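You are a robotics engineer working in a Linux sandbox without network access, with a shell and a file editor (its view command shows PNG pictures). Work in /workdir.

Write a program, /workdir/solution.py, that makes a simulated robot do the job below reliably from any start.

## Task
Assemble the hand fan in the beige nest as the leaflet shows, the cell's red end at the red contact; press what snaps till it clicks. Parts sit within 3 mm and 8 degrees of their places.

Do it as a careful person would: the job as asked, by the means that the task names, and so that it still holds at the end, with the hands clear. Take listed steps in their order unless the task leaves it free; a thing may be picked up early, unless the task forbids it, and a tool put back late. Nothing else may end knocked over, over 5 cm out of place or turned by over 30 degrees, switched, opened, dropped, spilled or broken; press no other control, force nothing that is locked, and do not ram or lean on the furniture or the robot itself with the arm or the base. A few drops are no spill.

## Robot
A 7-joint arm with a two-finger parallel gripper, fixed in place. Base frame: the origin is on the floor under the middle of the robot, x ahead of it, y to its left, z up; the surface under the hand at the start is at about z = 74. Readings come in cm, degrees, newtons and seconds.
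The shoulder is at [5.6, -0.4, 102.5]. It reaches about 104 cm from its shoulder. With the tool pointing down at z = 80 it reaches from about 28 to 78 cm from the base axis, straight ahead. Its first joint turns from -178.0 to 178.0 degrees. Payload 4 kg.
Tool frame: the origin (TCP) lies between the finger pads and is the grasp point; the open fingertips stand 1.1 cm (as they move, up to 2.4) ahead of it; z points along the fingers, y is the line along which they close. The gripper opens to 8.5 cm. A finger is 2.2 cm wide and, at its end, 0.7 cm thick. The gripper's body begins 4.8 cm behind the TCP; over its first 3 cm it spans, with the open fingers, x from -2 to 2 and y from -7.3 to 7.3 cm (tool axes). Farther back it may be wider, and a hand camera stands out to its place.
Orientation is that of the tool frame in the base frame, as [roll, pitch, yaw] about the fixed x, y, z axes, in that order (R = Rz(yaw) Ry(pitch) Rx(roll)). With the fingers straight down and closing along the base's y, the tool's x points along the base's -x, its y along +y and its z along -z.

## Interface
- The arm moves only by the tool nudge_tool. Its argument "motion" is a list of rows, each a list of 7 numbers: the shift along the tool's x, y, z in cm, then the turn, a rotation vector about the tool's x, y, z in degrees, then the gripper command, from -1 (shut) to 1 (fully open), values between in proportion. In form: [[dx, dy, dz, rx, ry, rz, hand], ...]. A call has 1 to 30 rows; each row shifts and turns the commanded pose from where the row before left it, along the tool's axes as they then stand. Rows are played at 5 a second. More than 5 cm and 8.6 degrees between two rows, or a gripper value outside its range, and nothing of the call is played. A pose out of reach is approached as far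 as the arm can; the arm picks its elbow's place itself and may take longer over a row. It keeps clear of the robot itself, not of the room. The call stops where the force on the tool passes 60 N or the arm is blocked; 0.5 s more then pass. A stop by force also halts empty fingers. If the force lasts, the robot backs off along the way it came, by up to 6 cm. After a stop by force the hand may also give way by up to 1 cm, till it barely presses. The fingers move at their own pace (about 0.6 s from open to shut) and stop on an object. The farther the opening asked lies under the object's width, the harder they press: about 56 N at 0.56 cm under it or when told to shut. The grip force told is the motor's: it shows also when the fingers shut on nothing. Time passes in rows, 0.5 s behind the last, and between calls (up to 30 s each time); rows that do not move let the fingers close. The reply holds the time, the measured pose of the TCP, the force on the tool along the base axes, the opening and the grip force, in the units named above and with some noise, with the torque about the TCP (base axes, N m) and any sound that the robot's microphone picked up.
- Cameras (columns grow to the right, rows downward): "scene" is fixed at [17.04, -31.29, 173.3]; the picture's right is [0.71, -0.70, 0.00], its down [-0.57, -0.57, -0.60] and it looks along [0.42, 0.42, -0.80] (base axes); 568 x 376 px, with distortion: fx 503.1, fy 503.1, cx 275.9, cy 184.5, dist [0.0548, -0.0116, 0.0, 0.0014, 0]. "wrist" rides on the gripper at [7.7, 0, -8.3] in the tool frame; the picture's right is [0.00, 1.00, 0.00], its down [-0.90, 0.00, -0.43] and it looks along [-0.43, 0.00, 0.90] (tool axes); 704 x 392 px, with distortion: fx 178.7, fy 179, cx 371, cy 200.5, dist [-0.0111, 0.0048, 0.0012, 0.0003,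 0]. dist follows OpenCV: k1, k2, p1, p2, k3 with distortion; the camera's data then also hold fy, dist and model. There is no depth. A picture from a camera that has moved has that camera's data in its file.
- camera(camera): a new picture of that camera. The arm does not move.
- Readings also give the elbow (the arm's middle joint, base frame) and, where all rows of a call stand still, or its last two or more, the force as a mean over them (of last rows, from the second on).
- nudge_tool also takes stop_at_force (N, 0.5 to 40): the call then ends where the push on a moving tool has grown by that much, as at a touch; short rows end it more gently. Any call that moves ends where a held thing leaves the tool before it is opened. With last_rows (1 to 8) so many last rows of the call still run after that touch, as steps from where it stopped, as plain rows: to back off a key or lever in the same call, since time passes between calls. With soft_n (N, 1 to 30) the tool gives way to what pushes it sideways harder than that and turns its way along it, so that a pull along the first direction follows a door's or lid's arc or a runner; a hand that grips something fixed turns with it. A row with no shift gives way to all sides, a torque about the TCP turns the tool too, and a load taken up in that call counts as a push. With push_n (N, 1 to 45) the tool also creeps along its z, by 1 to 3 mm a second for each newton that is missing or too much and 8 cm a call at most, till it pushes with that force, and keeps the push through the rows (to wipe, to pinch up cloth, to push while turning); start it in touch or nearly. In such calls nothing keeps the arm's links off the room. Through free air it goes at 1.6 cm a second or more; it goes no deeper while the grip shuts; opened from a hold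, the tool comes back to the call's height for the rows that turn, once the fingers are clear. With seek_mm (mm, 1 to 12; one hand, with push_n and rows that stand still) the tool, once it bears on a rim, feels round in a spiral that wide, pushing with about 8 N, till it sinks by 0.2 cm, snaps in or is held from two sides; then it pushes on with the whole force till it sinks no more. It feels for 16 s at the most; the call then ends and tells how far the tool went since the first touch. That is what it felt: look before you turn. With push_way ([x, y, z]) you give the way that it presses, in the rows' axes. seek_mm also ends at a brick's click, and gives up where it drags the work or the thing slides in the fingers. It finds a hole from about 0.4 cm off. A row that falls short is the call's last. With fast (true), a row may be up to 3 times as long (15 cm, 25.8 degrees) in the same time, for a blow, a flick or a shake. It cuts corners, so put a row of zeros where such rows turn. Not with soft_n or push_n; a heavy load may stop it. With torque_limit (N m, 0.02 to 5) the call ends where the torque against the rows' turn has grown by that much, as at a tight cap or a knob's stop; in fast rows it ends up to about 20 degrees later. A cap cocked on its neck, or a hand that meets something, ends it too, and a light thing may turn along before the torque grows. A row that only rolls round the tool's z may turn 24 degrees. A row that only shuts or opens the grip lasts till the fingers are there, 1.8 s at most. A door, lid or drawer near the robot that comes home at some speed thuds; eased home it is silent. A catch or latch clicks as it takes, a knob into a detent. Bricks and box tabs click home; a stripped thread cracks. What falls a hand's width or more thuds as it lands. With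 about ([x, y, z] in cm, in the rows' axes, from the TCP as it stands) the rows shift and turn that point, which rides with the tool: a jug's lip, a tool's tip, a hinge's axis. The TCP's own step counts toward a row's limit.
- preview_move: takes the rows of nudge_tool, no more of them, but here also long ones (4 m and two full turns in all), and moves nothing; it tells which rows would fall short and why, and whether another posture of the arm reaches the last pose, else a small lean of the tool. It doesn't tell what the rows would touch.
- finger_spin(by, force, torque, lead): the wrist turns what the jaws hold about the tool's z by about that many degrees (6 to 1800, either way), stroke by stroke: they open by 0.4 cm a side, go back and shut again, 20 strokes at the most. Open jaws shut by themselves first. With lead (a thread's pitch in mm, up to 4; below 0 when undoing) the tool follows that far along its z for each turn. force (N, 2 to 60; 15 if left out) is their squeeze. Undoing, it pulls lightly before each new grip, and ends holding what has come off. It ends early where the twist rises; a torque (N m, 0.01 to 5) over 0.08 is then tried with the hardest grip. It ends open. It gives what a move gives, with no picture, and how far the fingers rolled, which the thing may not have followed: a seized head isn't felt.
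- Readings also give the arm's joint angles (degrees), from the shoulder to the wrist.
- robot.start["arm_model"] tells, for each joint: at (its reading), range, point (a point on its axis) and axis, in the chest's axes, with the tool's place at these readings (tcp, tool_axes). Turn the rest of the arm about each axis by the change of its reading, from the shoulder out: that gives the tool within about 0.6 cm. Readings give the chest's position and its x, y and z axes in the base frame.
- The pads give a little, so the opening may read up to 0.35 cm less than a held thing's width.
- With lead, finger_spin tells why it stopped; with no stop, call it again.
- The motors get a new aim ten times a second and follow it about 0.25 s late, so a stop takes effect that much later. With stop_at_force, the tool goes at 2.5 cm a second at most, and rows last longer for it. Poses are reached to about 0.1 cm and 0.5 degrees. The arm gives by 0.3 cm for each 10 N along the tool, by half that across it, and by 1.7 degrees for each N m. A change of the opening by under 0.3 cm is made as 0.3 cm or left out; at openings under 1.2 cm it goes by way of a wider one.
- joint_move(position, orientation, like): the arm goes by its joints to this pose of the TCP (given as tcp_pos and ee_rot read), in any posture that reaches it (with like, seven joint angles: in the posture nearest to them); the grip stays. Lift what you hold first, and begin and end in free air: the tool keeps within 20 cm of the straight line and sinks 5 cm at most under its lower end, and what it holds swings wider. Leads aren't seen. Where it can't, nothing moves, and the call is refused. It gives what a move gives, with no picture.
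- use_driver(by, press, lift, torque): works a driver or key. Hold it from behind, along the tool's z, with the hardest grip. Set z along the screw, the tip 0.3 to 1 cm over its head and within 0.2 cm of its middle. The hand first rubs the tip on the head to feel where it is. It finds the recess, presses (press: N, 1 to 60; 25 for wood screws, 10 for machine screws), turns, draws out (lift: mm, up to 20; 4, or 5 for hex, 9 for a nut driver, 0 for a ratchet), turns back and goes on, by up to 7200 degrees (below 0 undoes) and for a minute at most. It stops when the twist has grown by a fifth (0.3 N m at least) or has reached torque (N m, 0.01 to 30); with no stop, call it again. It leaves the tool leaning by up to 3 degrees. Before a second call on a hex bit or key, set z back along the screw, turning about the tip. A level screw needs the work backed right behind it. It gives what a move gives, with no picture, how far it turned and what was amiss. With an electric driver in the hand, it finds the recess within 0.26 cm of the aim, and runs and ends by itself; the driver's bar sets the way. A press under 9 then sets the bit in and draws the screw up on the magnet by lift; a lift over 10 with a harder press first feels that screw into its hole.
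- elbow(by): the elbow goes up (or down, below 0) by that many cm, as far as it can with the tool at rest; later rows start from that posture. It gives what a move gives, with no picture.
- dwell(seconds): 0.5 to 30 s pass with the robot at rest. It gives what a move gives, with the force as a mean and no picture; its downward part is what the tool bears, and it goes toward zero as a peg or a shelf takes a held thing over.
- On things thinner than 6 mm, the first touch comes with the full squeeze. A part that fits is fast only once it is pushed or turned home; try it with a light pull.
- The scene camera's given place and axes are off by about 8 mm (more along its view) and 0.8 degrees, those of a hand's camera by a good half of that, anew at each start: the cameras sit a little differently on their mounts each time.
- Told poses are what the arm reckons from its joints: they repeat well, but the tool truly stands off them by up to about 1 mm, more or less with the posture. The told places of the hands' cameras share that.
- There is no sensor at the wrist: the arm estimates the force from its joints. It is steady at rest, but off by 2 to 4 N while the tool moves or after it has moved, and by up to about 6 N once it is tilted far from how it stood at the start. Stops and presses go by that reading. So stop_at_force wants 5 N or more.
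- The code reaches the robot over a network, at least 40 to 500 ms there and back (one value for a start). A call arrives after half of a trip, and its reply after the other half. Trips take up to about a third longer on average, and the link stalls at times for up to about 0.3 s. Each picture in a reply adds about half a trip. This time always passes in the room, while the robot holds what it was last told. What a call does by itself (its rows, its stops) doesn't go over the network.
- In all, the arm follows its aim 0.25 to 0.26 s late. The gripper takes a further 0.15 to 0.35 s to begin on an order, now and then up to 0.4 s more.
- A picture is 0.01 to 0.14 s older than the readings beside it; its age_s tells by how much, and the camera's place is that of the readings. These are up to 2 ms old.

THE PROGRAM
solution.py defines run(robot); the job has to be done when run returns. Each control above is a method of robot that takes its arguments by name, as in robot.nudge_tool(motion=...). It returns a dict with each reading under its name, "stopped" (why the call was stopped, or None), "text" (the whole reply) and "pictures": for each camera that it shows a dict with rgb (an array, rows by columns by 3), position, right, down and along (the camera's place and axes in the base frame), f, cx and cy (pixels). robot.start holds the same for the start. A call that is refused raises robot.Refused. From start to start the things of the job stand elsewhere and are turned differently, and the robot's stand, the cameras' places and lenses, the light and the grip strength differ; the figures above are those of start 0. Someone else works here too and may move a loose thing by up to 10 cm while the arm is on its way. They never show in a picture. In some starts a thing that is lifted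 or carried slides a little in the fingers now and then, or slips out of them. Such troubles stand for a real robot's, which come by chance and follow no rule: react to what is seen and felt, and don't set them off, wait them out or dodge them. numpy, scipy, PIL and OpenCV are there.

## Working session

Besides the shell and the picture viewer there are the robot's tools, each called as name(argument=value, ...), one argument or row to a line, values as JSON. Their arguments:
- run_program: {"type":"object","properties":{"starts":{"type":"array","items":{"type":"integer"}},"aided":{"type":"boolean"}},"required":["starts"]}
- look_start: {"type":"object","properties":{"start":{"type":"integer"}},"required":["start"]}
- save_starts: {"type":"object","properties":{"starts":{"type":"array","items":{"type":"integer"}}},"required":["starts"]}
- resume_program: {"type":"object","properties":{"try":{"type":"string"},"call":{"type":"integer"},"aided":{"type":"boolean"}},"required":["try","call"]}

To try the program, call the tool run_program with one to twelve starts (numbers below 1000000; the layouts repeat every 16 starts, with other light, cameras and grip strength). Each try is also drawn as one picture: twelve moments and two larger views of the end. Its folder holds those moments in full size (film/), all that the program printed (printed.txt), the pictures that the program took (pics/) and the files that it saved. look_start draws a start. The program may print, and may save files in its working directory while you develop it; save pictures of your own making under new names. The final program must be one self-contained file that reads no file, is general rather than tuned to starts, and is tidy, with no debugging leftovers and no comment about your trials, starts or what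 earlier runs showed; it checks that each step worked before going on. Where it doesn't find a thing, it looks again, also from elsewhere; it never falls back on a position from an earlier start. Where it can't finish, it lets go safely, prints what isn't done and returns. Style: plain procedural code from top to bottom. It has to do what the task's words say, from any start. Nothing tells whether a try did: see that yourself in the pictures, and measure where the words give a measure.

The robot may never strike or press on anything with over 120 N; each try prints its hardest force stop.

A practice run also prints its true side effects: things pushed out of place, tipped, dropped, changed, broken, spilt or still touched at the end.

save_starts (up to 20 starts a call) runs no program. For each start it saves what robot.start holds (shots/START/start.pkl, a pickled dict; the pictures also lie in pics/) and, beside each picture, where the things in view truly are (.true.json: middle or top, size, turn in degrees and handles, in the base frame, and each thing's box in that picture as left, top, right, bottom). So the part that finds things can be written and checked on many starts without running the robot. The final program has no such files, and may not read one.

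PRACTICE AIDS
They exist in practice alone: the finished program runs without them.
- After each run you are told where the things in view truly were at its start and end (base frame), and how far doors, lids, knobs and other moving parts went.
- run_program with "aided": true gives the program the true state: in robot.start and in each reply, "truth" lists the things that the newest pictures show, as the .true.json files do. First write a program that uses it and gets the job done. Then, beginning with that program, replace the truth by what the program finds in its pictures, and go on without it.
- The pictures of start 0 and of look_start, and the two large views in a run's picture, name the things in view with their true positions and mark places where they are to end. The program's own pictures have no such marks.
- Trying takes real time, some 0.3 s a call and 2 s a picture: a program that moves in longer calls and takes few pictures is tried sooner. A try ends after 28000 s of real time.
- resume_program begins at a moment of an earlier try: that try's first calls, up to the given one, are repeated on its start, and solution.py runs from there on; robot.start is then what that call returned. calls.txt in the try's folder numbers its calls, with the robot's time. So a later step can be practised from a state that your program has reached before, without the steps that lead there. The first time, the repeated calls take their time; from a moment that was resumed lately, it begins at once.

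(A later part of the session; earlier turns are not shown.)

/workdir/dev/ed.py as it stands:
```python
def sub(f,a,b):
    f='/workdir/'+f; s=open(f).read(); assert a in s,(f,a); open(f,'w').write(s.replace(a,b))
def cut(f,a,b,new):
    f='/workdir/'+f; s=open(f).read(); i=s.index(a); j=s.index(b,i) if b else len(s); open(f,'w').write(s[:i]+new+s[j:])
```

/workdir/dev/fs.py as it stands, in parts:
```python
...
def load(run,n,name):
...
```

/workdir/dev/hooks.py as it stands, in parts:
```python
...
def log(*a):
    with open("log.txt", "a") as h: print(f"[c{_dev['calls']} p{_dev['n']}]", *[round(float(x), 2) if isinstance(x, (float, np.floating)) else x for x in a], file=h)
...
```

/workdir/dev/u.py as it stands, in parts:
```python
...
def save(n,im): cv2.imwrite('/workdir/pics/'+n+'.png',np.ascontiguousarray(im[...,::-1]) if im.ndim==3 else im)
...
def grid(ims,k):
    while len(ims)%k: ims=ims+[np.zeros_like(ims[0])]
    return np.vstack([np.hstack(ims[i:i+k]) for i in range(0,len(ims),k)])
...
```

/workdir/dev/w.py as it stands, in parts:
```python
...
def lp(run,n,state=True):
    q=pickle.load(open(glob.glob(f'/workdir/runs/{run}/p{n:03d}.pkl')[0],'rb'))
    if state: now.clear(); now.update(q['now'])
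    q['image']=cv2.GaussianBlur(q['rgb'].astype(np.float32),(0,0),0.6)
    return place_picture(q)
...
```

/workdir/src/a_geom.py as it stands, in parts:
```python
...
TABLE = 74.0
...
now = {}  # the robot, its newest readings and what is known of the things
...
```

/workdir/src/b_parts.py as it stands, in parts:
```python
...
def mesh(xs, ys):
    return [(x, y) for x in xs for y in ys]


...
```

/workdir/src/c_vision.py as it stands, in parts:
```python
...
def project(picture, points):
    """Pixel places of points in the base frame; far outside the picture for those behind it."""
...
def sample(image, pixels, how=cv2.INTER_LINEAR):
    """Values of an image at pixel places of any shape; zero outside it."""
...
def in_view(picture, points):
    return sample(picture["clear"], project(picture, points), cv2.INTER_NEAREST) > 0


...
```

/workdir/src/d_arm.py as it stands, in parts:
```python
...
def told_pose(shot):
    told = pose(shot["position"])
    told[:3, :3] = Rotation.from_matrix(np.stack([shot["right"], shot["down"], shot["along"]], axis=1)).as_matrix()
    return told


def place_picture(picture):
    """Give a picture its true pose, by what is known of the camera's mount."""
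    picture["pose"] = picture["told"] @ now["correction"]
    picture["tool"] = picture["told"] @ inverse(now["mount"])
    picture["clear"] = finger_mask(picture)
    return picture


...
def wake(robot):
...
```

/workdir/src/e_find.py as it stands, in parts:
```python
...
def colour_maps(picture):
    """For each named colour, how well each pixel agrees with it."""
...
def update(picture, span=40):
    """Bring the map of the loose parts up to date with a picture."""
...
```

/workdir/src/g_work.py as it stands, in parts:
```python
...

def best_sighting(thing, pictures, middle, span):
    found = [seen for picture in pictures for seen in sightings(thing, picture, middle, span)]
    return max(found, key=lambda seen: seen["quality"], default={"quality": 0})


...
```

run_program(
  starts=[84,85,88,90,95,96,97,98,99,100,101,102],
  aided=true,
)

```text
start 84: the program ran to its end; ended at 691 s after 417 calls; force stops 0; side effects: none; picture: runs/037_start84/film.png
truly, at the start (base frame, cm): fan housing middle [40.6, 25.6, 75.5], turned 6.0 degrees; circuit board middle [51.6, -34.1, 74.9], turned -124.0 degrees; red contact middle [63.3, 2.1, 74.9], turned -29.0 degrees; black contact middle [65.8, -6.6, 74.9], turned 48.0 degrees; battery cell middle [74.4, -34.0, 74.9], turned -143.0 degrees; charging port middle [58.3, -11.4, 75.0], turned 159.0 degrees; fan motor middle [66.0, 39.6, 75.2], turned 60.0 degrees; small rotor middle [66.2, 30.1, 74.8], turned 97.0 degrees; front grille middle [77.1, 52.1, 75.0], turned -19.0 degrees; centre cap middle [66.5, 12.0, 74.6], turned -82.0 degrees; long cover middle [53.6, -17.9, 74.8], turned 0.0 degrees; speed knob middle [43.0, -8.5, 74.7], turned 93.0 degrees; power key middle [45.1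, -32.5, 74.6], turned 133.0 degrees
truly, at the end (base frame, cm): fan housing middle [53.9, 5.8, 76.7], turned -90.0 degrees; small rotor middle [53.8, 12.7, 77.8], turned 162.0 degrees; front grille middle [53.9, 12.8, 78.9], turned 36.0 degrees; centre cap middle [53.9, 12.8, 79.6], turned -3.0 degrees; long cover middle [53.9, 0.8, 77.1], turned -90.0 degrees; speed knob middle [53.8, 6.5, 77.9], turned 104.0 degrees; power key middle [53.9, 4.8, 77.7], turned 100.0 degrees; leaflet middle [85.9, 7.7, 87.3], turned -86.0 degrees
The fan is assembled.

start 85: the program ran to its end; ended at 890 s after 505 calls; force stops 0; side effects: none; picture: runs/037_start85/film.png
truly, at the start (base frame, cm): fan housing middle [64.7, 42.0, 75.5], turned -89.0 degrees; circuit board middle [58.4, -31.8, 74.9], turned 39.0 degrees; red contact middle [71.5, -3.5, 74.9], turned -59.0 degrees; black contact middle [72.6, -16.0, 74.9], turned 1.0 degrees; battery cell middle [63.9, -10.4, 74.9], turned -165.0 degrees; charging port middle [81.8, -17.0, 75.0], turned -49.0 degrees; fan motor middle [49.6, 10.1, 75.2], turned -80.0 degrees; small rotor middle [49.5, 39.7, 74.8], turned 156.0 degrees; front grille middle [81.1, 49.1, 75.0], turned 129.0 degrees; centre cap middle [73.9, 23.7, 74.6], turned 69.0 degrees; long cover middle [51.6, -13.3, 74.8], turned 70.0 degrees; speed knob middle [43.6, -21.7, 74.7], turned -15.0 degrees; power key middle [45.8, 1.3, 74.6], turned -88.0 degrees
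truly, at the end (base frame, cm): fan housing middle [58.7, 10.9, 76.7], turned -90.0 degrees; small rotor middle [58.9, 17.9, 77.8], turned -109.0 degrees; front grille middle [58.7, 17.9, 78.9], turned -175.0 degrees; centre cap middle [58.7, 17.9, 79.6], turned 138.0 degrees; long cover middle [58.7, 5.9, 77.1], turned -90.0 degrees; speed knob middle [58.7, 11.7, 77.9], turned 104.0 degrees; power key middle [58.7, 10.0, 77.7], turned 43.0 degrees; leaflet middle [91.8, 8.3, 87.3], turned -92.0 degrees
The fan is assembled.

start 88: the program ran to its end; ended at 884 s after 437 calls; force stops 0; side effects: none; picture: runs/037_start88/film.png
truly, at the start (base frame, cm): fan housing middle [61.2, 39.6, 75.5], turned 97.0 degrees; circuit board middle [40.6, -7.0, 74.9], turned 176.0 degrees; red contact middle [75.5, -1.1, 74.9], turned -176.0 degrees; black contact middle [77.0, -5.9, 74.9], turned -80.0 degrees; battery cell middle [71.5, -24.9, 74.9], turned 103.0 degrees; charging port middle [70.4, -16.0, 75.0], turned -53.0 degrees; fan motor middle [48.4, 0.1, 75.2], turned -71.0 degrees; small rotor middle [87.2, 33.5, 74.8], turned 42.0 degrees; front grille middle [76.1, 51.0, 75.0], turned 162.0 degrees; centre cap middle [53.9, -7.9, 74.6], turned 72.0 degrees; long cover middle [50.9, -23.9, 74.8], turned -142.0 degrees; speed knob middle [66.1, -21.7, 74.7], turned -143.0 degrees; power key middle [81.7, -28.6, 74.6], turned 109.0 degrees
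truly, at the end (base frame, cm): fan housing middle [63.8, 5.8, 76.7], turned -90.0 degrees; small rotor middle [63.6, 12.8, 77.8], turned 110.0 degrees; front grille middle [63.7, 12.8, 78.9], turned -143.0 degrees; centre cap middle [63.7, 12.8, 79.6], turned 171.0 degrees; long cover middle [63.8, 0.8, 77.1], turned -90.0 degrees; speed knob middle [63.8, 6.5, 77.9], turned 166.0 degrees; power key middle [63.8, 4.8, 77.7], turned -173.0 degrees; leaflet middle [95.9, -1.7, 87.3], turned -94.0 degrees
The fan is assembled.

start 90: the program ran to its end; ended at 1187 s after 639 calls; force stops 0; side effects: none; picture: runs/037_start90/film.png
truly, at the start (base frame, cm): fan housing middle [43.4, 28.6, 75.5], turned 84.0 degrees; circuit board middle [70.1, -34.7, 74.9], turned 172.0 degrees; red contact middle [71.8, -12.2, 74.9], turned -45.0 degrees; black contact middle [62.7, -11.5, 74.9], turned -148.0 degrees; battery cell middle [59.2, -41.9, 74.9], turned 95.0 degrees; charging port middle [40.4, -20.5, 75.0], turned 41.0 degrees; fan motor middle [63.3, -30.6, 75.2], turned 73.0 degrees; small rotor middle [56.0, 13.4, 74.8], turned -80.0 degrees; front grille middle [87.7, 15.6, 75.0], turned -82.0 degrees; centre cap middle [71.0, 16.4, 74.6], turned -31.0 degrees; long cover middle [43.1, -38.1, 74.8], turned -67.0 degrees; speed knob middle [68.5, -28.2, 74.7], turned -115.0 degrees; power key middle [67.6, -3.1, 74.6], turned 12.0 degrees; leaflet middle [85.2, -13.3, 87.3], turned -93.0 degrees
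truly, at the end (base frame, cm): fan housing middle [53.8, -9.2, 76.7], turned -90.0 degrees; small rotor middle [53.9, -2.0, 77.8], turned -5.0 degrees; front grille middle [53.9, -2.2, 78.9], turned 137.0 degrees; centre cap middle [53.9, -2.2, 79.6], turned 45.0 degrees; long cover middle [53.8, -14.2, 77.1], turned -90.0 degrees; speed knob middle [53.8, -8.5, 77.9], turned -166.0 degrees; power key middle [53.8, -10.2, 77.7], turned -34.0 degrees; leaflet middle [85.2, -13.3, 87.3], turned -93.0 degrees
The fan is assembled.

start 95: the program ran to its end; ended at 916 s after 479 calls; force stops 0; side effects: none; picture: runs/037_start95/film.png
truly, at the start (base frame, cm): fan housing middle [40.5, 30.9, 75.5], turned -126.0 degrees; circuit board middle [65.8, 9.6, 74.9], turned 102.0 degrees; red contact middle [61.9, -5.6, 74.9], turned -144.0 degrees; black contact middle [61.4, -18.1, 74.9], turned -94.0 degrees; battery cell middle [40.9, -15.7, 74.9], turned 132.0 degrees; charging port middle [63.9, 2.1, 75.0], turned 165.0 degrees; fan motor middle [78.3, 43.5, 75.2], turned -93.0 degrees; small rotor middle [68.2, 18.8, 74.8], turned 25.0 degrees; front grille middle [68.8, 35.4, 75.0], turned -83.0 degrees; centre cap middle [43.4, -3.2, 74.6], turned -61.0 degrees; long cover middle [63.0, -44.7, 74.8], turned 6.0 degrees; speed knob middle [55.8, -29.5, 74.7], turned 45.0 degrees; power key middle [55.8, -23.9, 74.6], turned -139.0 degrees
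truly, at the end (base frame, cm): fan housing middle [53.8, 0.8, 76.7], turned -90.0 degrees; small rotor middle [53.6, 7.8, 77.8], turned 99.0 degrees; front grille middle [53.8, 7.8, 78.9], turned -21.0 degrees; centre cap middle [53.8, 7.8, 79.6], turned 34.0 degrees; long cover middle [53.8, -4.2, 77.1], turned -90.0 degrees; speed knob middle [53.8, 1.5, 77.9], turned -70.0 degrees; power key middle [53.8, -0.2, 77.7], turned 100.0 degrees; leaflet middle [86.7, 1.0, 87.3], turned -90.0 degrees
The fan is assembled.

start 96: the program ran to its end; ended at 1143 s after 518 calls; force stops 0; side effects: none; picture: runs/037_start96/film.png
truly, at the start (base frame, cm): fan housing middle [54.1, 38.3, 75.5], turned 161.0 degrees; circuit board middle [40.1, -7.4, 74.9], turned 159.0 degrees; red contact middle [78.0, 2.3, 74.9], turned -122.0 degrees; black contact middle [72.0, -5.1, 74.9], turned 113.0 degrees; battery cell middle [67.1, -16.3, 74.9], turned -55.0 degrees; charging port middle [73.1, 15.2, 75.0], turned 93.0 degrees; fan motor middle [69.7, 0.0, 75.2], turned 57.0 degrees; small rotor middle [74.5, 23.4, 74.8], turned -69.0 degrees; front grille middle [76.0, 58.2, 75.0], turned -169.0 degrees; centre cap middle [47.1, 14.0, 74.6], turned 163.0 degrees; long cover middle [78.7, -21.4, 74.8], turned -37.0 degrees; speed knob middle [77.9, 6.6, 74.7], turned 117.0 degrees; power key middle [55.5, 1.0, 74.6], turned -135.0 degrees
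truly, at the end (base frame, cm): fan housing middle [58.8, 15.8, 76.7], turned -90.0 degrees; small rotor middle [58.8, 23.0, 77.8], turned 2.0 degrees; front grille middle [58.8, 22.8, 78.9], turned -121.0 degrees; centre cap middle [58.8, 22.8, 79.6], turned -127.0 degrees; long cover middle [58.8, 10.8, 77.1], turned -90.0 degrees; speed knob middle [58.7, 16.5, 77.9], turned 166.0 degrees; power key middle [58.7, 14.8, 77.7], turned -10.0 degrees; leaflet middle [91.7, 16.0, 87.3], turned -90.0 degrees
The fan is assembled.

start 97: the program ran to its end; ended at 797 s after 415 calls; force stops 0; side effects: none; picture: runs/037_start97/film.png
truly, at the start (base frame, cm): fan housing middle [39.1, 23.3, 75.5], turned 139.0 degrees; circuit board middle [74.0, -29.1, 74.9], turned 167.0 degrees; red contact middle [72.0, -8.4, 74.9], turned 37.0 degrees; black contact middle [68.5, -22.5, 74.9], turned 112.0 degrees; battery cell middle [69.7, -37.1, 74.9], turned 90.0 degrees; charging port middle [58.6, -40.0, 75.0], turned 50.0 degrees; fan motor middle [69.6, 24.7, 75.2], turned 29.0 degrees; small rotor middle [64.9, 13.2, 74.8], turned 162.0 degrees; front grille middle [81.4, 31.6, 75.0], turned -56.0 degrees; centre cap middle [64.0, -28.8, 74.6], turned -139.0 degrees; long cover middle [43.3, -30.9, 74.8], turned 114.0 degrees; speed knob middle [49.6, -48.4, 74.7], turned 92.0 degrees; power key middle [55.2, -22.6, 74.6], turned -118.0 degrees
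truly, at the end (base frame, cm): fan housing middle [53.8, -4.2, 76.7], turned -90.0 degrees; small rotor middle [53.9, 2.8, 77.8], turned -120.0 degrees; front grille middle [53.8, 2.8, 78.9], turned 12.0 degrees; centre cap middle [53.8, 2.8, 79.6], turned -22.0 degrees; long cover middle [53.8, -9.2, 77.1], turned -90.0 degrees; speed knob middle [53.8, -3.5, 77.9], turned 166.0 degrees; power key middle [53.8, -5.2, 77.7], turned 143.0 degrees; leaflet middle [86.5, -2.7, 87.3], turned -90.0 degrees
The fan is assembled.

start 98: the program crashed; ended at 24 s after 14 calls; force stops 0; side effects: none; picture: runs/037_start98/film.png
truly, at the start (base frame, cm): fan housing middle [48.5, 37.8, 75.5], turned -129.0 degrees; circuit board middle [66.4, -41.6, 74.9], turned -132.0 degrees; red contact middle [71.1, 2.4, 74.9], turned -5.0 degrees; black contact middle [56.9, -14.6, 74.9], turned -35.0 degrees; battery cell middle [64.8, -15.2, 74.9], turned 119.0 degrees; charging port middle [62.2, -35.1, 75.0], turned 147.0 degrees; fan motor middle [66.5, 5.8, 75.2], turned -58.0 degrees; small rotor middle [69.4, 21.7, 74.8], turned -102.0 degrees; front grille middle [82.0, 37.2, 75.0], turned -52.0 degrees; centre cap middle [56.5, 21.2, 74.6], turned 45.0 degrees; long cover middle [47.8, -29.2, 74.8], turned -80.0 degrees; speed knob middle [71.6, -1.8, 74.7], turned -159.0 degrees; power key middle [58.6, -45.7, 74.6], turned -75.0 degrees
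truly, at the end (base frame, cm): fan housing middle [48.5, 37.8, 75.5], turned -129.0 degrees; circuit board middle [66.4, -41.6, 74.9], turned -132.0 degrees; red contact middle [71.1, 2.4, 74.9], turned -5.0 degrees; black contact middle [56.9, -14.6, 74.9], turned -35.0 degrees; battery cell middle [64.8, -15.2, 74.9], turned 119.0 degrees; charging port middle [62.2, -35.1, 75.0], turned 147.0 degrees; fan motor middle [66.5, 5.8, 75.2], turned -58.0 degrees; small rotor middle [69.4, 21.7, 74.8], turned -102.0 degrees; front grille middle [82.0, 37.2, 75.0], turned -52.0 degrees; centre cap middle [56.5, 21.2, 74.6], turned 45.0 degrees; long cover middle [47.8, -29.2, 74.8], turned -80.0 degrees; speed knob middle [71.6, -1.8, 74.7], turned -159.0 degrees; power key middle [58.6, -45.7, 74.6], turned -75.0 degrees
Traceback (most recent call last):
  File "solution.py", line 1821, in run
    if survey():
       ~~~~~~^^
  File "solution.py", line 1890, in survey
    return _survey()
  File "solution.py", line 1305, in survey
    leaflet = best_sighting(LEAFLET, pictures, (80, 5), 30)
  File "solution.py", line 1267, in best_sighting
    found = [seen for picture in pictures for seen in sightings(thing, picture, middle, span)]
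                                                      ~~~~~~~~~^^^^^^^^^^^^^^^^^^^^^^^^^^^^^^
  File "solution.py", line 706, in sightings
    for rest, period in part["rests"] for frame in guesses(part["shape"], rest, period, picture, middle, span)]
                                                   ~~~~~~~^^^^^^^^^^^^^^^^^^^^^^^^^^^^^^^^^^^^^^^^^^^^^^^^^^^^
  File "solution.py", line 670, in guesses
    values, seen = agreement(picture, anchors, colours[0])
                   ~~~~~~~~~^^^^^^^^^^^^^^^^^^^^^^^^^^^^^^
  File "solution.py", line 639, in agreement
    return colour_maps(picture)[colours, v, u] / 255, picture["clear"][v, u] > 0
           ~~~~~~~~~~~^^^^^^^^^
  File "solution.py", line 620, in colour_maps
    logs = np.log((picture["image"] + 12) / (now["table colour"] + 12))
                                             ~~~^^^^^^^^^^^^^^^^
KeyError: 'table colour'

start 99: the program ran to its end; ended at 683 s after 389 calls; force stops 0; side effects: none; picture: runs/037_start99/film.png
truly, at the start (base frame, cm): fan housing middle [49.4, 53.2, 75.5], turned 63.0 degrees; circuit board middle [69.0, 12.6, 74.9], turned 2.0 degrees; red contact middle [56.0, -5.4, 74.9], turned 7.0 degrees; black contact middle [67.5, 2.3, 74.9], turned 72.0 degrees; battery cell middle [51.5, -18.3, 74.9], turned -138.0 degrees; charging port middle [57.9, -24.9, 75.0], turned 66.0 degrees; fan motor middle [44.1, 20.2, 75.2], turned -38.0 degrees; small rotor middle [62.4, 29.5, 74.8], turned -32.0 degrees; front grille middle [71.1, 55.3, 75.0], turned 48.0 degrees; centre cap middle [65.6, -2.7, 74.6], turned -173.0 degrees; long cover middle [70.2, -20.8, 74.8], turned 102.0 degrees; speed knob middle [63.9, -32.1, 74.7], turned 1.0 degrees; power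 key middle [45.9, -17.7, 74.6], turned 29.0 degrees
truly, at the end (base frame, cm): fan housing middle [53.8, 10.9, 76.7], turned -90.0 degrees; small rotor middle [53.7, 18.0, 77.8], turned 30.0 degrees; front grille middle [53.8, 17.9, 78.9], turned 99.0 degrees; centre cap middle [53.8, 17.9, 79.6], turned -81.0 degrees; long cover middle [53.8, 5.9, 77.1], turned -90.0 degrees; speed knob middle [53.8, 11.6, 77.9], turned 168.0 degrees; power key middle [53.8, 9.9, 77.7], turned 88.0 degrees; leaflet middle [86.7, 11.8, 87.3], turned -89.0 degrees
The fan is assembled.

start 100: the program ran to its end; ended at 735 s after 411 calls; force stops 0; side effects: none; picture: runs/037_start100/film.png
truly, at the start (base frame, cm): fan housing middle [40.6, 25.6, 75.5], turned 6.0 degrees; circuit board middle [51.6, -34.1, 74.9], turned -124.0 degrees; red contact middle [63.3, 2.1, 74.9], turned -29.0 degrees; black contact middle [65.8, -6.6, 74.9], turned 48.0 degrees; battery cell middle [74.4, -34.0, 74.9], turned -143.0 degrees; charging port middle [58.3, -11.4, 75.0], turned 159.0 degrees; fan motor middle [66.0, 39.6, 75.2], turned 60.0 degrees; small rotor middle [66.2, 30.1, 74.8], turned 97.0 degrees; front grille middle [77.1, 52.1, 75.0], turned -19.0 degrees; centre cap middle [66.5, 12.0, 74.6], turned -82.0 degrees; long cover middle [53.6, -17.9, 74.8], turned 0.0 degrees; speed knob middle [43.0, -8.5, 74.7], turned 93.0 degrees; power key middle [45.1, -32.5, 74.6], turned 133.0 degrees
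truly, at the end (base frame, cm): fan housing middle [53.8, 5.9, 76.7], turned -90.0 degrees; small rotor middle [53.7, 12.8, 77.8], turned 162.0 degrees; front grille middle [53.7, 12.9, 78.9], turned 36.0 degrees; centre cap middle [53.7, 12.9, 79.6], turned -3.0 degrees; long cover middle [53.8, 0.8, 77.1], turned -90.0 degrees; speed knob middle [53.8, 6.5, 77.9], turned 76.0 degrees; power key middle [53.8, 4.8, 77.7], turned 81.0 degrees; leaflet middle [85.9, 7.7, 87.3], turned -86.0 degrees
The fan is assembled.

start 101: the program ran to its end; ended at 674 s after 418 calls; force stops 0; side effects: none; picture: runs/037_start101/film.png
truly, at the start (base frame, cm): fan housing middle [64.7, 42.0, 75.5], turned -89.0 degrees; circuit board middle [58.4, -31.8, 74.9], turned 39.0 degrees; red contact middle [71.5, -3.5, 74.9], turned -59.0 degrees; black contact middle [72.6, -16.0, 74.9], turned 1.0 degrees; battery cell middle [63.9, -10.4, 74.9], turned -165.0 degrees; charging port middle [81.8, -17.0, 75.0], turned -49.0 degrees; fan motor middle [49.6, 10.1, 75.2], turned -80.0 degrees; small rotor middle [49.5, 39.7, 74.8], turned 156.0 degrees; front grille middle [81.1, 49.1, 75.0], turned 129.0 degrees; centre cap middle [73.9, 23.7, 74.6], turned 69.0 degrees; long cover middle [51.6, -13.3, 74.8], turned 70.0 degrees; speed knob middle [43.6, -21.7, 74.7], turned -15.0 degrees; power key middle [45.8, 1.3, 74.6], turned -88.0 degrees
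truly, at the end (base frame, cm): fan housing middle [58.8, 10.8, 76.7], turned -90.0 degrees; small rotor middle [58.8, 17.7, 77.8], turned -156.0 degrees; front grille middle [58.7, 17.8, 78.9], turned -174.0 degrees; centre cap middle [58.7, 17.8, 79.6], turned 139.0 degrees; long cover middle [58.8, 5.8, 77.1], turned -90.0 degrees; speed knob middle [58.8, 11.5, 77.9], turned 76.0 degrees; power key middle [58.8, 9.8, 77.7], turned 60.0 degrees; leaflet middle [91.8, 8.3, 87.3], turned -92.0 degrees
The fan is assembled.

start 102: the program ran to its end; ended at 636 s after 380 calls; force stops 0; side effects: none; picture: runs/037_start102/film.png
truly, at the start (base frame, cm): fan housing middle [37.7, 24.4, 75.5], turned 128.0 degrees; circuit board middle [44.0, -36.0, 74.9], turned 112.0 degrees; red contact middle [62.9, -9.6, 74.9], turned 88.0 degrees; black contact middle [65.3, -5.3, 74.9], turned 113.0 degrees; battery cell middle [71.5, -17.9, 74.9], turned -21.0 degrees; charging port middle [51.1, -23.0, 75.0], turned -38.0 degrees; fan motor middle [60.4, 39.5, 75.2], turned 38.0 degrees; small rotor middle [63.1, 24.7, 74.8], turned 43.0 degrees; front grille middle [71.0, 52.9, 75.0], turned -19.0 degrees; centre cap middle [53.3, -12.5, 74.6], turned -85.0 degrees; long cover middle [41.3, -3.1, 74.8], turned -60.0 degrees; speed knob middle [43.7, -13.8, 74.7], turned -25.0 degrees; power key middle [41.0, -24.4, 74.6], turned 107.0 degrees
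truly, at the end (base frame, cm): fan housing middle [53.8, 5.8, 76.7], turned -90.0 degrees; small rotor middle [53.7, 12.8, 77.8], turned 109.0 degrees; front grille middle [53.8, 12.8, 78.9], turned 32.0 degrees; centre cap middle [53.8, 12.8, 79.6], turned 20.0 degrees; long cover middle [53.8, 0.8, 77.1], turned -90.0 degrees; speed knob middle [53.8, 6.6, 77.9], turned 77.0 degrees; power key middle [53.7, 4.9, 77.7], turned 98.0 degrees; leaflet middle [86.7, 6.0, 87.3], turned -90.0 degrees
The fan is assembled.
```

```bash
cd /workdir; sed -n 1,104p src/e_find.py; cat > /tmp/a.py <<'E'
exec(open('/workdir/dev/w.py').read())
save('t',grid([lp('037_start98',n)['rgb'] for n in (1,2,4,7)],2))
E
python3 /tmp/a.py
```

```text
# ---------------------------------------------------------------- finding things

def colour_maps(picture):
    """For each named colour, how well each pixel agrees with it."""
    if "colours" not in picture:
        pixels = picture["image"][picture["clear"] > 0][::7]
        blue = pixels[(pixels[:, 2] > 1.2 * pixels[:, 0]) & (pixels[:, 2] > 1.08 * pixels[:, 1]) & (pixels[:, 1] > pixels[:, 0])]
        if len(blue) > 500:
            now["table colour"] = np.median(blue, axis=0)
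        logs = np.log((picture["image"] + 12) / (now["table colour"] + 12))
        burnt = (picture["image"] > 247) & (picture["image"].min(axis=2, keepdims=True) < 247)
        maps = []
        for colour in COLOURS.values():
            tint = np.array([colour[0], 0, colour[1]], np.float32)
            unclipped = np.where(burnt, tint + (logs - tint).max(axis=2, keepdims=True), logs)
            red, green, blue = np.moveaxis(unclipped, 2, 0)
            tints = (red - green, blue - green, (red + green + blue) / 3)
            distance = sum(((tints[k] - colour[k]) / colour[k + 3]) ** 2 for k in range(3))
            maps.append(np.round(255 / (1 + (distance / 7) ** 2)).astype(np.uint8))
        picture["colours"] = np.stack(maps)
    return picture["colours"]


def agreement(picture, points, colours):
    """How well the picture shows these colours at these points, and whether it shows the points at all."""
    rows, columns = picture["clear"].shape
    pixels = np.clip(np.round(project(picture, points)), 0, (columns - 1, rows - 1)).astype(int)
    u, v = pixels[..., 0], pixels[..., 1]
    return colour_maps(picture)[colours, v, u] / 255, picture["clear"][v, u] > 0


def spots_of(shape, rest):
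    """A lying part's spots, with bare table all round: places, normals and colours in the frame of the table."""
    spots = shape["spots"]
    places, normals, colours = apply(rest, spots[:, :3]), spots[:, 3:6] @ rest[:3, :3].T, spots[:, 6].astype(int)
    if 0 in colours:
        return places, normals, colours
    hull = cv2.convexHull(apply(rest, shape["edges"][:, :3])[:, :2].astype(np.float32))[:, 0]
    rim = np.vstack([data for _, data in loop(hull, 0, 0.1)])
    rim = rim[np.linspace(0, len(rim) - 1, 14, endpoint=False).astype(int)]
    halo = rim[:, :3] + (0.45 + 0.06 * norm(hull).max()) * np.cross(rim[:, 3:], UP)
    return np.vstack([places, halo]), np.vstack([normals, np.tile(UP, (len(halo), 1))]), np.r_[colours, [0] * len(halo)]


def likeness(values, seen, colours):
    """One figure from the spots' agreements: every colour has to be there."""
    values = np.where(seen, values, 0.4)
    own = [values[..., colours == colour].mean(axis=-1) for colour in set(colours) - {0}]
    return np.prod(own, axis=0) ** (1 / len(own)) * (0.15 + 0.85 * values[..., colours == 0].mean(axis=-1))


def guesses(shape, rest, period, picture, middle, span, level=TABLE):
    """The likeliest frames on the table for a part that lies one way, by colours alone."""
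    places, normals, colours = spots_of(shape, rest)
    places, colours = places[normals[:, 2] > 0.45], colours[normals[:, 2] > 0.45]
    size = norm(places[:, :2] - places[0, :2]).max()
    step = 0.2 if size < 4 else 0.45
    steps = np.arange(-span, span, step)
    anchors = np.dstack(np.meshgrid(middle[0] + steps, middle[1] + steps, level + places[0, 2])).reshape(-1, 3)
    values, seen = agreement(picture, anchors, colours[0])
    anchors = anchors[seen & (values > 0.35)]
    anchors = anchors[unit(picture["pose"][:3, 3] - anchors)[:, 2] > 0.55]
    anchors = anchors[~hidden(now["screens"], picture["pose"][:3, 3], anchors)]
    if not len(anchors):
        return []
    yaws = np.arange(0, period or 1, np.clip(50 / size, 3, 15))
    scores = np.array([likeness(*agreement(picture, anchors[:, None] + apply(flat(0, 0, 0, yaw), places - places[0]), colours), colours)
                       for yaw in yaws])
    best, found = scores.max(axis=0), []
    while len(found) < 3 and best.max() > 0.3:
        index = best.argmax()
        turn = scores[:, index].argmax()
        near = norm(anchors - anchors[index]) < max(1.2, 0.4 * size)
        weights = near * np.maximum(scores[turn] - 0.8 * best[index], 0)
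        found.append(flat(*(weights @ anchors / weights.sum()), yaws[turn]) @ pose(-places[0]))
        best[near] = 0
    return found


def sighting(shape, rest, period, frame, picture):
    """Fit a guess to the picture's edges, and rate what comes of it."""
    place, share = fit(shape, frame @ rest, [picture], (0.4, 0.4, 0, 0, 0, 10 if period else 0), (3, 2, 1.5, 1.2))
    frame = place @ inverse(rest)
    places, normals, colours = spots_of(shape, rest)
    eye = apply(inverse(frame), picture["pose"][:3, 3])
    shown = ~hidden(shape["solids"], apply(inverse(rest), eye), apply(inverse(rest), places + 0.05 * normals))
    shown &= (np.sum(normals * unit(eye - places), axis=1) > 0.45) & (normals[:, 2] > 0.3)
    if set(colours[shown]) <= {0} or 0 not in colours[shown]:
        return {"place": place, "rest": rest, "quality": 0}
    values, seen = agreement(picture, apply(frame, places[shown]), colours[shown])
    return {"place": place, "rest": rest, "quality": likeness(values, seen, colours[shown]) * share}


def sightings(part, picture, middle, span):
    return [sighting(part["shape"], rest, period, frame, picture)
            for rest, period in part["rests"] for frame in guesses(part["shape"], rest, period, picture, middle, span)]


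def bulk(shape, place, margin=0.0):
    """The upright convex body that holds a thing, as rows of planes."""
    points = apply(place, shape["edges"][:, :3])
    normals = np.array([direction(heading(place[:3, 0]) + angle) for angle in range(0, 360, 15)] + [UP])
    return np.c_[normals, (points @ normals.T).max(axis=0) + margin]
```

View /workdir/pics/t.png

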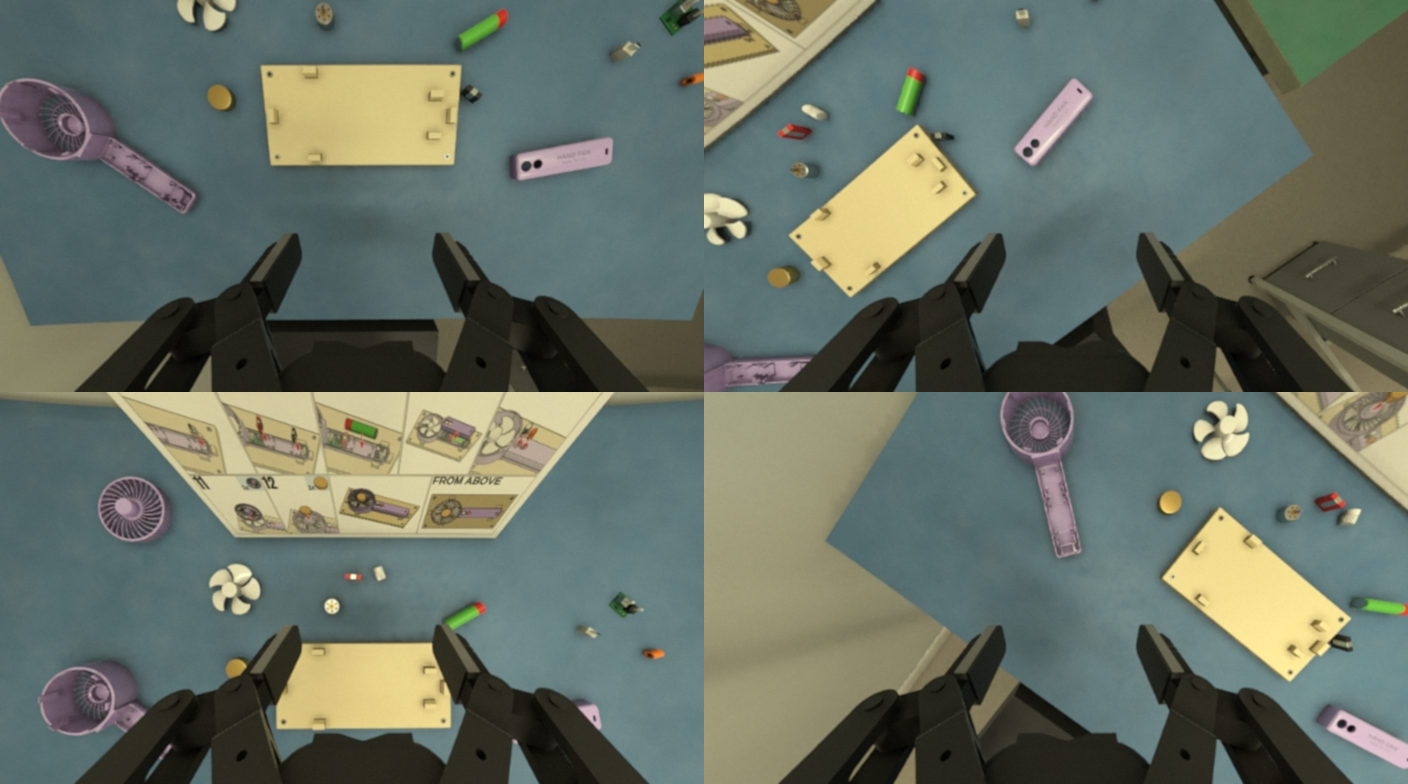

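save_starts(
  starts=[200,201,202,203,204,205,206,207,208,209,210,211,212,213,214,215,216,217,218,219],
)

```text
shots/200: start.pkl, pics/000_scene.true.json, pics/000_wrist.true.json
shots/201: start.pkl, pics/000_scene.true.json, pics/000_wrist.true.json
shots/202: start.pkl, pics/000_scene.true.json, pics/000_wrist.true.json
shots/203: start.pkl, pics/000_scene.true.json, pics/000_wrist.true.json
shots/204: start.pkl, pics/000_scene.true.json, pics/000_wrist.true.json
shots/205: start.pkl, pics/000_scene.true.json, pics/000_wrist.true.json
shots/206: start.pkl, pics/000_scene.true.json, pics/000_wrist.true.json
shots/207: start.pkl, pics/000_scene.true.json, pics/000_wrist.true.json
shots/208: start.pkl, pics/000_scene.true.json, pics/000_wrist.true.json
shots/209: start.pkl, pics/000_scene.true.json, pics/000_wrist.true.json
shots/210: start.pkl, pics/000_scene.true.json, pics/000_wrist.true.json
shots/211: start.pkl, pics/000_scene.true.json, pics/000_wrist.true.json
shots/212: start.pkl, pics/000_scene.true.json, pics/000_wrist.true.json
shots/213: start.pkl, pics/000_scene.true.json, pics/000_wrist.true.json
shots/214: start.pkl, pics/000_scene.true.json, pics/000_wrist.true.json
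shots/215: start.pkl, pics/000_scene.true.json, pics/000_wrist.true.json
shots/216: start.pkl, pics/000_scene.true.json, pics/000_wrist.true.json
shots/217: start.pkl, pics/000_scene.true.json, pics/000_wrist.true.json
shots/218: start.pkl, pics/000_scene.true.json, pics/000_wrist.true.json
shots/219: start.pkl, pics/000_scene.true.json, pics/000_wrist.true.json
```

save_starts(
  starts=[220,221,222,223,224,225,226,227,228,229,230,231,232,233,234,235,236,237,238,239],
)

```text
shots/220: start.pkl, pics/000_scene.true.json, pics/000_wrist.true.json
shots/221: start.pkl, pics/000_scene.true.json, pics/000_wrist.true.json
shots/222: start.pkl, pics/000_scene.true.json, pics/000_wrist.true.json
shots/223: start.pkl, pics/000_scene.true.json, pics/000_wrist.true.json
shots/224: start.pkl, pics/000_scene.true.json, pics/000_wrist.true.json
shots/225: start.pkl, pics/000_scene.true.json, pics/000_wrist.true.json
shots/226: start.pkl, pics/000_scene.true.json, pics/000_wrist.true.json
shots/227: start.pkl, pics/000_scene.true.json, pics/000_wrist.true.json
shots/228: start.pkl, pics/000_scene.true.json, pics/000_wrist.true.json
shots/229: start.pkl, pics/000_scene.true.json, pics/000_wrist.true.json
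shots/230: start.pkl, pics/000_scene.true.json, pics/000_wrist.true.json
shots/231: start.pkl, pics/000_scene.true.json, pics/000_wrist.true.json
shots/232: start.pkl, pics/000_scene.true.json, pics/000_wrist.true.json
shots/233: start.pkl, pics/000_scene.true.json, pics/000_wrist.true.json
shots/234: start.pkl, pics/000_scene.true.json, pics/000_wrist.true.json
shots/235: start.pkl, pics/000_scene.true.json, pics/000_wrist.true.json
shots/236: start.pkl, pics/000_scene.true.json, pics/000_wrist.true.json
shots/237: start.pkl, pics/000_scene.true.json, pics/000_wrist.true.json
shots/238: start.pkl, pics/000_scene.true.json, pics/000_wrist.true.json
shots/239: start.pkl, pics/000_scene.true.json, pics/000_wrist.true.json
```

```bash
cd /workdir && cat src/d_arm.py src/c_vision.py; ls shots | wc -l
```

```text
# ---------------------------------------------------------------- the arm

def note(reply):
    """Keep the newest readings."""
    now["reply"], now["width"] = reply, reply["gripper_width"]
    now["tool"] = pose(np.array(reply["tcp_pos"]) + now["bias"])
    now["tool"][:3, :3] = Rotation.from_euler("xyz", reply["ee_rot"], degrees=True).as_matrix()
    if any(row.startswith("heard") and ("snap" in row or "click" in row) for row in reply.get("text", "").splitlines()):
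        now["clicked"] = True
    if now["held"] and ("left the tool" in str(reply["stopped"]) or now["width"] < now["held"]["width"] - 0.4):
        now["last seen"][now["held"]["name"]] = now["tool"][:3, 3] + 2 * now["tool"][:3, 2]
        now["held"] = None
    return reply


def hand(point, yaw, lean=(0, 0)):
    """A tool pose: fingers down, camera towards yaw, then the fingers leaning towards x and y."""
    return pose(point, (lean[1], -lean[0], 0)) @ flat(0, 0, 0, yaw) @ pose(turn=(180, 0, 0))


def yaw_and_lean(tool):
    lean = np.degrees(np.arccos(np.clip(-tool[2, 2], -1, 1))) * unit(tool[:2, 2])
    return heading((pose(turn=(-lean[1], lean[0], 0)) @ tool)[:3, 0]), lean


def bearing(point):
    return heading(point[:2] - SHOULDER[:2])


def tip_length(width):
    """How far the fingertips stand ahead of the TCP at an opening."""
    return 2.4 - 1.35 * (max(width, 0) / 8.5) ** 2.2


def play(way, rest=1, **options):
    """Move the tool along poses, the first of which is where it stands."""
    grip = float(np.clip(now["opening"] / 4.25 - 1, -1, 1))
    steps = [inverse(before) @ after for before, after in zip(way, way[1:])] + [np.eye(4)] * rest
    rows = [[*map(float, step[:3, 3]), *map(float, turn_of(step)), grip] for step in steps]
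    for first in range(0, len(rows), 30):
        behind = first and norm(now["tool"][:3, 3] - way[first][:3, 3]) + norm(turn_of(inverse(now["tool"]) @ way[first])) / 5 > 1.5
        if behind or note(now["robot"].nudge_tool(motion=rows[first:first + 30], **options))["stopped"]:
            break
    return now["reply"]


def route(targets, stride=4.5):
    """Poses in short steps from the tool through the targets; the wrist never winds up."""
    joints = now["reply"]["joint angles"]
    yaw, lean = yaw_and_lean(now["tool"])
    wound = joints[0] + joints[6]
    here = np.r_[now["tool"][:3, 3], wound + wrap(yaw - wound), lean]
    way = [now["tool"]]
    for target in targets:
        yaw, lean = yaw_and_lean(target)
        ahead = bearing(target[:3, 3])
        there = np.r_[target[:3, 3], ahead + wrap(yaw - ahead), lean]
        count = int(np.ceil(max(norm(there[:3] - here[:3]) / stride, norm(there[3:] - here[3:]) / 7.5, 1)))
        way += [hand(point[:3], point[3], point[4:]) for point in np.linspace(here, there, count + 1)[1:]]
        here = there
    return way


def move(*targets):
    """Go through the targets in free air; tells whether the tool arrived."""
    reply = play(route(targets))
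    return not reply["stopped"] and norm(now["tool"][:3, 3] - targets[-1][:3, 3]) < 1


def set_opening(opening):
    now["opening"] = opening
    play([], rest=3)


def raise_elbow():
    if abs(now["reply"]["joint angles"][2]) > 30:
        note(now["robot"].elbow(by=20))


def finger_mask(picture):
    """Where the picture shows the room and not the hand."""
    rows, columns = picture["image"].shape[:2]
    covered = np.zeros((rows, columns), np.uint8)
    half, tip = picture["width"] / 2, tip_length(picture["width"])
    pad = [(1.1, half + y, tip + z) for y, z in ((0, -0.1), (0.7, -0.1), (1.3, -1.9), (1.5, -3.8), (0, -3.8))]
    links = [(1.6, half - 0.2, tip - 4), (1.5, half + 3.1, tip - 3.9), (1.6, 6.5, -7.5), (2, 0, -7.5)]
    palm = [(2, -4.5, -5), (2, 4.5, -5), (4, -4.5, -8), (4, 4.5, -8)]
    for corners in (pad, links, palm):
        for side in (-1, 1):
            points = np.vstack([np.multiply(corners, (face, side, 1)) for face in (-1, 1)])
            pixels = project(picture, apply(picture["tool"], points))
            cv2.fillConvexPoly(covered, cv2.convexHull(np.round(pixels[pixels[:, 0] > -999]).astype(np.int32)), 1)
    clear = 1 - cv2.dilate(covered, np.ones((3, 3), np.uint8))
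    return cv2.erode(clear, np.ones((3, 3), np.uint8), borderValue=0)


def told_pose(shot):
    told = pose(shot["position"])
    told[:3, :3] = Rotation.from_matrix(np.stack([shot["right"], shot["down"], shot["along"]], axis=1)).as_matrix()
    return told


def place_picture(picture):
    """Give a picture its true pose, by what is known of the camera's mount."""
    picture["pose"] = picture["told"] @ now["correction"]
    picture["tool"] = picture["told"] @ inverse(now["mount"])
    picture["clear"] = finger_mask(picture)
    return picture


def snap():
    shot = now["robot"].camera(camera="wrist")["pictures"]["wrist"]
    picture = {key: shot[key] for key in ("f", "fy", "cx", "cy", "dist")}
    picture.update(told=told_pose(shot), width=now["width"], reading=pose(-now["bias"]) @ now["tool"],
                   image=cv2.GaussianBlur(shot["rgb"].astype(np.float32), (0, 0), 0.6))
    return place_picture(picture)


def wake(robot):
    now.clear()
    now.update(robot=robot, bias=np.zeros(3), correction=np.eye(4), opening=8.5, screens=[], things={},
               loose=list(PARTS), fitted={}, fixtures=[], built=[], missed=[], held=None, clicked=False, gauge=0.0)
    now["last seen"] = {}
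    note(robot.start)
    now["mount"] = inverse(now["tool"]) @ told_pose(robot.start["pictures"]["wrist"])


# ---------------------------------------------------------------- pictures

def project(picture, points):
    """Pixel places of points in the base frame; far outside the picture for those behind it."""
    local = apply(inverse(picture["pose"]), points)
    depth = np.maximum(local[..., 2], 0.05)
    x, y = np.clip(local[..., 0] / depth, -3, 3), np.clip(local[..., 1] / depth, -3, 3)
    k1, k2, p1, p2, k3 = picture["dist"]
    r2 = x * x + y * y
    bend = 1 + r2 * (k1 + r2 * (k2 + r2 * k3))
    u = (x * bend + 2 * p1 * x * y + p2 * (r2 + 2 * x * x)) * picture["f"] + picture["cx"]
    v = (y * bend + 2 * p2 * x * y + p1 * (r2 + 2 * y * y)) * picture["fy"] + picture["cy"]
    return np.where(local[..., 2:] > 1, np.stack([u, v], axis=-1), -1000.0)


def sample(image, pixels, how=cv2.INTER_LINEAR):
    """Values of an image at pixel places of any shape; zero outside it."""
    places = np.clip(pixels.reshape(-1, 2), -50, 5000).astype(np.float32)
    count = len(places)
    places = np.vstack([places, np.zeros((1024 - count % 1024, 2), np.float32)]).reshape(-1, 1024, 2)
    values = cv2.remap(image, places, None, how)
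    return values.reshape(-1, *image.shape[2:])[:count].reshape(*pixels.shape[:-1], *image.shape[2:])


def in_view(picture, points):
    return sample(picture["clear"], project(picture, points), cv2.INTER_NEAREST) > 0


def visible_edges(shape, place, picture, others=()):
    """The model's edge samples that the picture shows, and their normals in the picture."""
    eye = apply(inverse(place), picture["pose"][:3, 3])
    edges = outline_of(shape, eye)
    edges = edges[in_view(picture, apply(place, edges[:, :3]))]
    edges = edges[~hidden(shape["solids"], eye, edges[:, :3])]
    for solids, other in others:
        local = inverse(other)
        edges = edges[~hidden(solids, apply(local, picture["pose"][:3, 3]), apply(local @ place, edges[:, :3]))]
    pixels = project(picture, apply(place, edges[:, :3]))
    along = project(picture, apply(place, edges[:, :3] + 0.01 * edges[:, 3:])) - pixels
    scale = 0.01 * picture["f"] / norm(edges[:, :3] - eye)
    keep = norm(along) > 0.3 * scale
    along = unit(along[keep])
    return edges[keep, :3], pixels[keep], np.c_[-along[:, 1], along[:, 0]]


def find_edges(picture, pixels, normals, reach):
    """For each sample, how far along its normal the picture's edge lies, and how strong it is."""
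    steps = np.arange(-np.ceil(2 * reach) - 2, np.ceil(2 * reach) + 3) * 0.5
    along = np.c_[normals[:, 1], -normals[:, 0]]
    places = pixels[:, None] + normals[:, None] * steps[None, :, None]
    profile = sum(sample(picture["image"], places + k * along[:, None], cv2.INTER_CUBIC) for k in (-1, 0, 1)) / 3
    slope = norm(profile[:, 2:] - profile[:, :-2])
    before, here, after = slope[:, :-2], slope[:, 1:-1], slope[:, 2:]
    steps = steps[2:-2]
    score = np.where((here >= before) & (here > after), np.sqrt(here), 0) * np.exp(-0.5 * (steps / reach) ** 2)
    rows, best = np.arange(len(pixels)), score.argmax(axis=1)
    before, here, after = before[rows, best], here[rows, best], after[rows, best]
    offset = steps[best] + 0.25 * (after - before) / np.maximum(2 * here - before - after, 1e-3)
    return offset, np.where(score[rows, best] > 0, here, 0)


def fit(shape, start, pictures, slack, reaches=(4, 3, 2, 1.5, 1.2), others=(), axes=None):
    """Move a model until its edges lie on those in the pictures.

    slack says how far it is likely to be off, in three shifts and three turns along the axes of
    the pose `axes` (else the base's, at the model's origin); 0 holds one fixed.
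    Returns the pose and the share of the model's edges that were found there.
    """
    axes = pose(start[:3, 3]) if axes is None else axes
    slack = np.array(slack, float)
    free = np.flatnonzero(slack)

    def moved(change):
        return axes @ pose(change[:3], change[3:]) @ inverse(axes) @ start

    change, share = np.zeros(6), 0.0
    for reach in reaches:
        place = moved(change)
        nudged = [moved(change + 0.01 * np.eye(6)[k]) for k in free]
        slopes, offsets, strengths = [], [], []
        for picture in pictures:
            points, pixels, normals = visible_edges(shape, place, picture, others)
            offset, strength = find_edges(picture, pixels, normals, reach)
            slopes.append(np.stack([np.sum((project(picture, apply(other, points)) - pixels) * normals, axis=1)
                                    for other in nudged], axis=1) / 0.01)
            offsets.append(offset)
            strengths.append(strength)
        slopes, offsets, strengths = np.vstack(slopes), np.concatenate(offsets), np.concatenate(strengths)
        if len(offsets) < 8:
            return place, 0.0
        trust = np.clip((strengths - 4) / 20, 0, 1)
        stiffness = np.diag(1 / slack[free] ** 2)
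        step = np.zeros(len(free))
        for width in np.geomspace(reach, 0.3 * reach, 6):
            weights = trust / (1 + ((offsets - slopes @ step) / width) ** 2) ** 2
            step = np.linalg.solve(slopes.T @ (slopes * weights[:, None]) + stiffness,
                                   slopes.T @ (offsets * weights) - stiffness @ change[free])
        change[free] += step
        share = np.mean((np.abs(offsets - slopes @ step) < 0.8) & (strengths > 6))
    return moved(change), share


56
```

```bash
cd /workdir && python3 - <<'E'
exec(open('dev/ed.py').read())
sub('src/e_find.py','''        blue = pixels[(pixels[:, 2] > 1.2 * pixels[:, 0]) & (pixels[:, 2] > 1.08 * pixels[:, 1]) & (pixels[:, 1] > pixels[:, 0])]
        if len(blue) > 500:
            now["table colour"] = np.median(blue, axis=0)
''','''        table = pixels[np.ptp(np.log((pixels + 12) / (now["table colour"] + 12)), axis=1) < 0.15]
        if len(table) > 500:
            now["table colour"] = np.median(table, axis=0)
''')
sub('src/g_work.py','''def best_sighting(''','''def table_colour(pictures):
    """The colour of most of the surface before the robot."""
    points = np.array([(x, y, TABLE) for x, y in mesh(range(36, 70, 2), range(-40, 41, 2))])
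    return np.median(np.vstack([sample(picture["image"], project(picture, points))[in_view(picture, points)] for picture in pictures]), axis=0)


def best_sighting(''')
sub('src/g_work.py','''        leaflet = best_sighting(''','''        now["table colour"] = table_colour(pictures)
        leaflet = best_sighting(''')
E
cat > dev/cast.py <<'E'
exec(open('/workdir/dev/w.py').read())
R=[]
for d in sorted(glob.glob('/workdir/shots/*'),key=lambda d:int(d.split('/')[-1])):
    st=pickle.load(open(d+'/start.pkl','rb')); sh=st['pictures']['wrist']
    class Rb: start=st
    wake(Rb)
    p={k:sh[k] for k in ('f','fy','cx','cy','dist')}; p.update(told=told_pose(sh),width=8.5,image=cv2.GaussianBlur(sh['rgb'].astype(np.float32),(0,0),0.6)); place_picture(p)
    c=table_colour([p]); raw=sh['rgb'].astype(np.float32)
    m=(np.ptp(np.log((p['image']+12)/(c+12)),axis=2)<0.08)&(p['clear']>0); m=cv2.erode(m.astype(np.uint8),np.ones((7,7)))>0
    noise=1.48*np.median(np.abs(raw-cv2.blur(raw,(3,3)))[m])
    g=raw.mean(2); fine=np.hypot(*np.gradient(g)); coarse=np.hypot(*np.gradient(cv2.GaussianBlur(g,(0,0),2))); e=coarse>np.percentile(coarse,98)
    sharp=np.percentile(fine[e],90)/np.percentile(coarse[e],90)
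    R.append((int(d.split('/')[-1]),c.mean(),np.log(c[0]/c[1]),np.log(c[2]/c[1]),noise,sharp,(raw.max(2)>247).mean()*100,sh['f'],st['tcp_pos'][2]))
R=np.array(R)
for k,nm in enumerate(['bright','r/g','b/g','noise','sharp','burnt%','f','z'],1):
    o=R[np.argsort(R[:,k])]; print(nm,[(int(r[0]),round(float(r[k]),2)) for r in o[:3]],'..',round(float(np.median(o[:,k])),2),'..',[(int(r[0]),round(float(r[k]),2)) for r in o[-3:]])
E
python3 dev/cast.py
cat > /tmp/a.py <<'E'
exec(open('/workdir/dev/w.py').read())
# old against new table colour along whole runs
for r in ('037_start84','037_start90','037_start96','037_start98','037_start101'):
    N=len(glob.glob(f'/workdir/runs/{r}/p???.pkl')); c=table_colour([lp(r,n) for n in range(1,8)]); D=[];C=[]
    for n in range(1,N+1,2):
        p=lp(r,n); px=p['image'][p['clear']>0][::7]
        b=px[(px[:,2]>1.2*px[:,0])&(px[:,2]>1.08*px[:,1])&(px[:,1]>px[:,0])]
        now['table colour']=c; colour_maps(p); c=now['table colour']; C.append(c)
        if len(b)>500: D.append(np.log(c/np.median(b,axis=0)))
    print(r,np.min(C,0).round(),np.max(C,0).round(),len(D) and np.abs(D).max(0),len(D) and np.mean(D,0))
E
python3 /tmp/a.py
```

```text
bright [(230, 102.19), (203, 105.94), (228, 107.33)] .. 127.22 .. [(208, 147.93), (232, 158.23), (234, 168.37)]
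r/g [(220, -0.36), (12, -0.32), (15, -0.31)] .. -0.25 .. [(201, -0.19), (235, -0.16), (237, -0.13)]
b/g [(201, 0.09), (206, 0.09), (237, 0.09)] .. 0.18 .. [(236, 0.25), (220, 0.25), (225, 0.25)]
noise [(213, 0.49), (230, 0.49), (236, 0.49)] .. 1.07 .. [(212, 1.81), (235, 1.81), (10, 1.97)]
sharp [(236, 1.81), (211, 1.83), (238, 1.84)] .. 2.52 .. [(8, 3.05), (223, 3.05), (220, 3.06)]
burnt% [(2, 0.0), (4, 0.0), (13, 0.0)] .. 0.01 .. [(234, 2.96), (1, 4.34), (237, 4.53)]
f [(0, 178.7), (1, 178.7), (2, 178.7)] .. 178.7 .. [(237, 178.7), (238, 178.7), (239, 178.7)]
z [(9, 98.36), (216, 98.44), (233, 98.52)] .. 103.56 .. [(217, 108.91), (0, 108.98), (10, 109.08)]
037_start84 [100. 134. 157.] [138. 179. 207.] [0.002 0.003 0.003] [0. 0. 0.]
037_start90 [62. 82. 97.] [ 93. 118. 139.] [0.006 0.003 0.003] [0.    0.001 0.001]
037_start96 [ 72.  93. 111.] [115. 145. 168.] [0.003 0.003 0.002] [0. 0. 0.]
037_start98 [78. 97. 98.] [ 98. 123. 124.] 0 0
037_start101 [ 84. 113. 136.] [126. 164. 194.] [0.024 0.036 0.027] [0.001 0.001 0.001]
```

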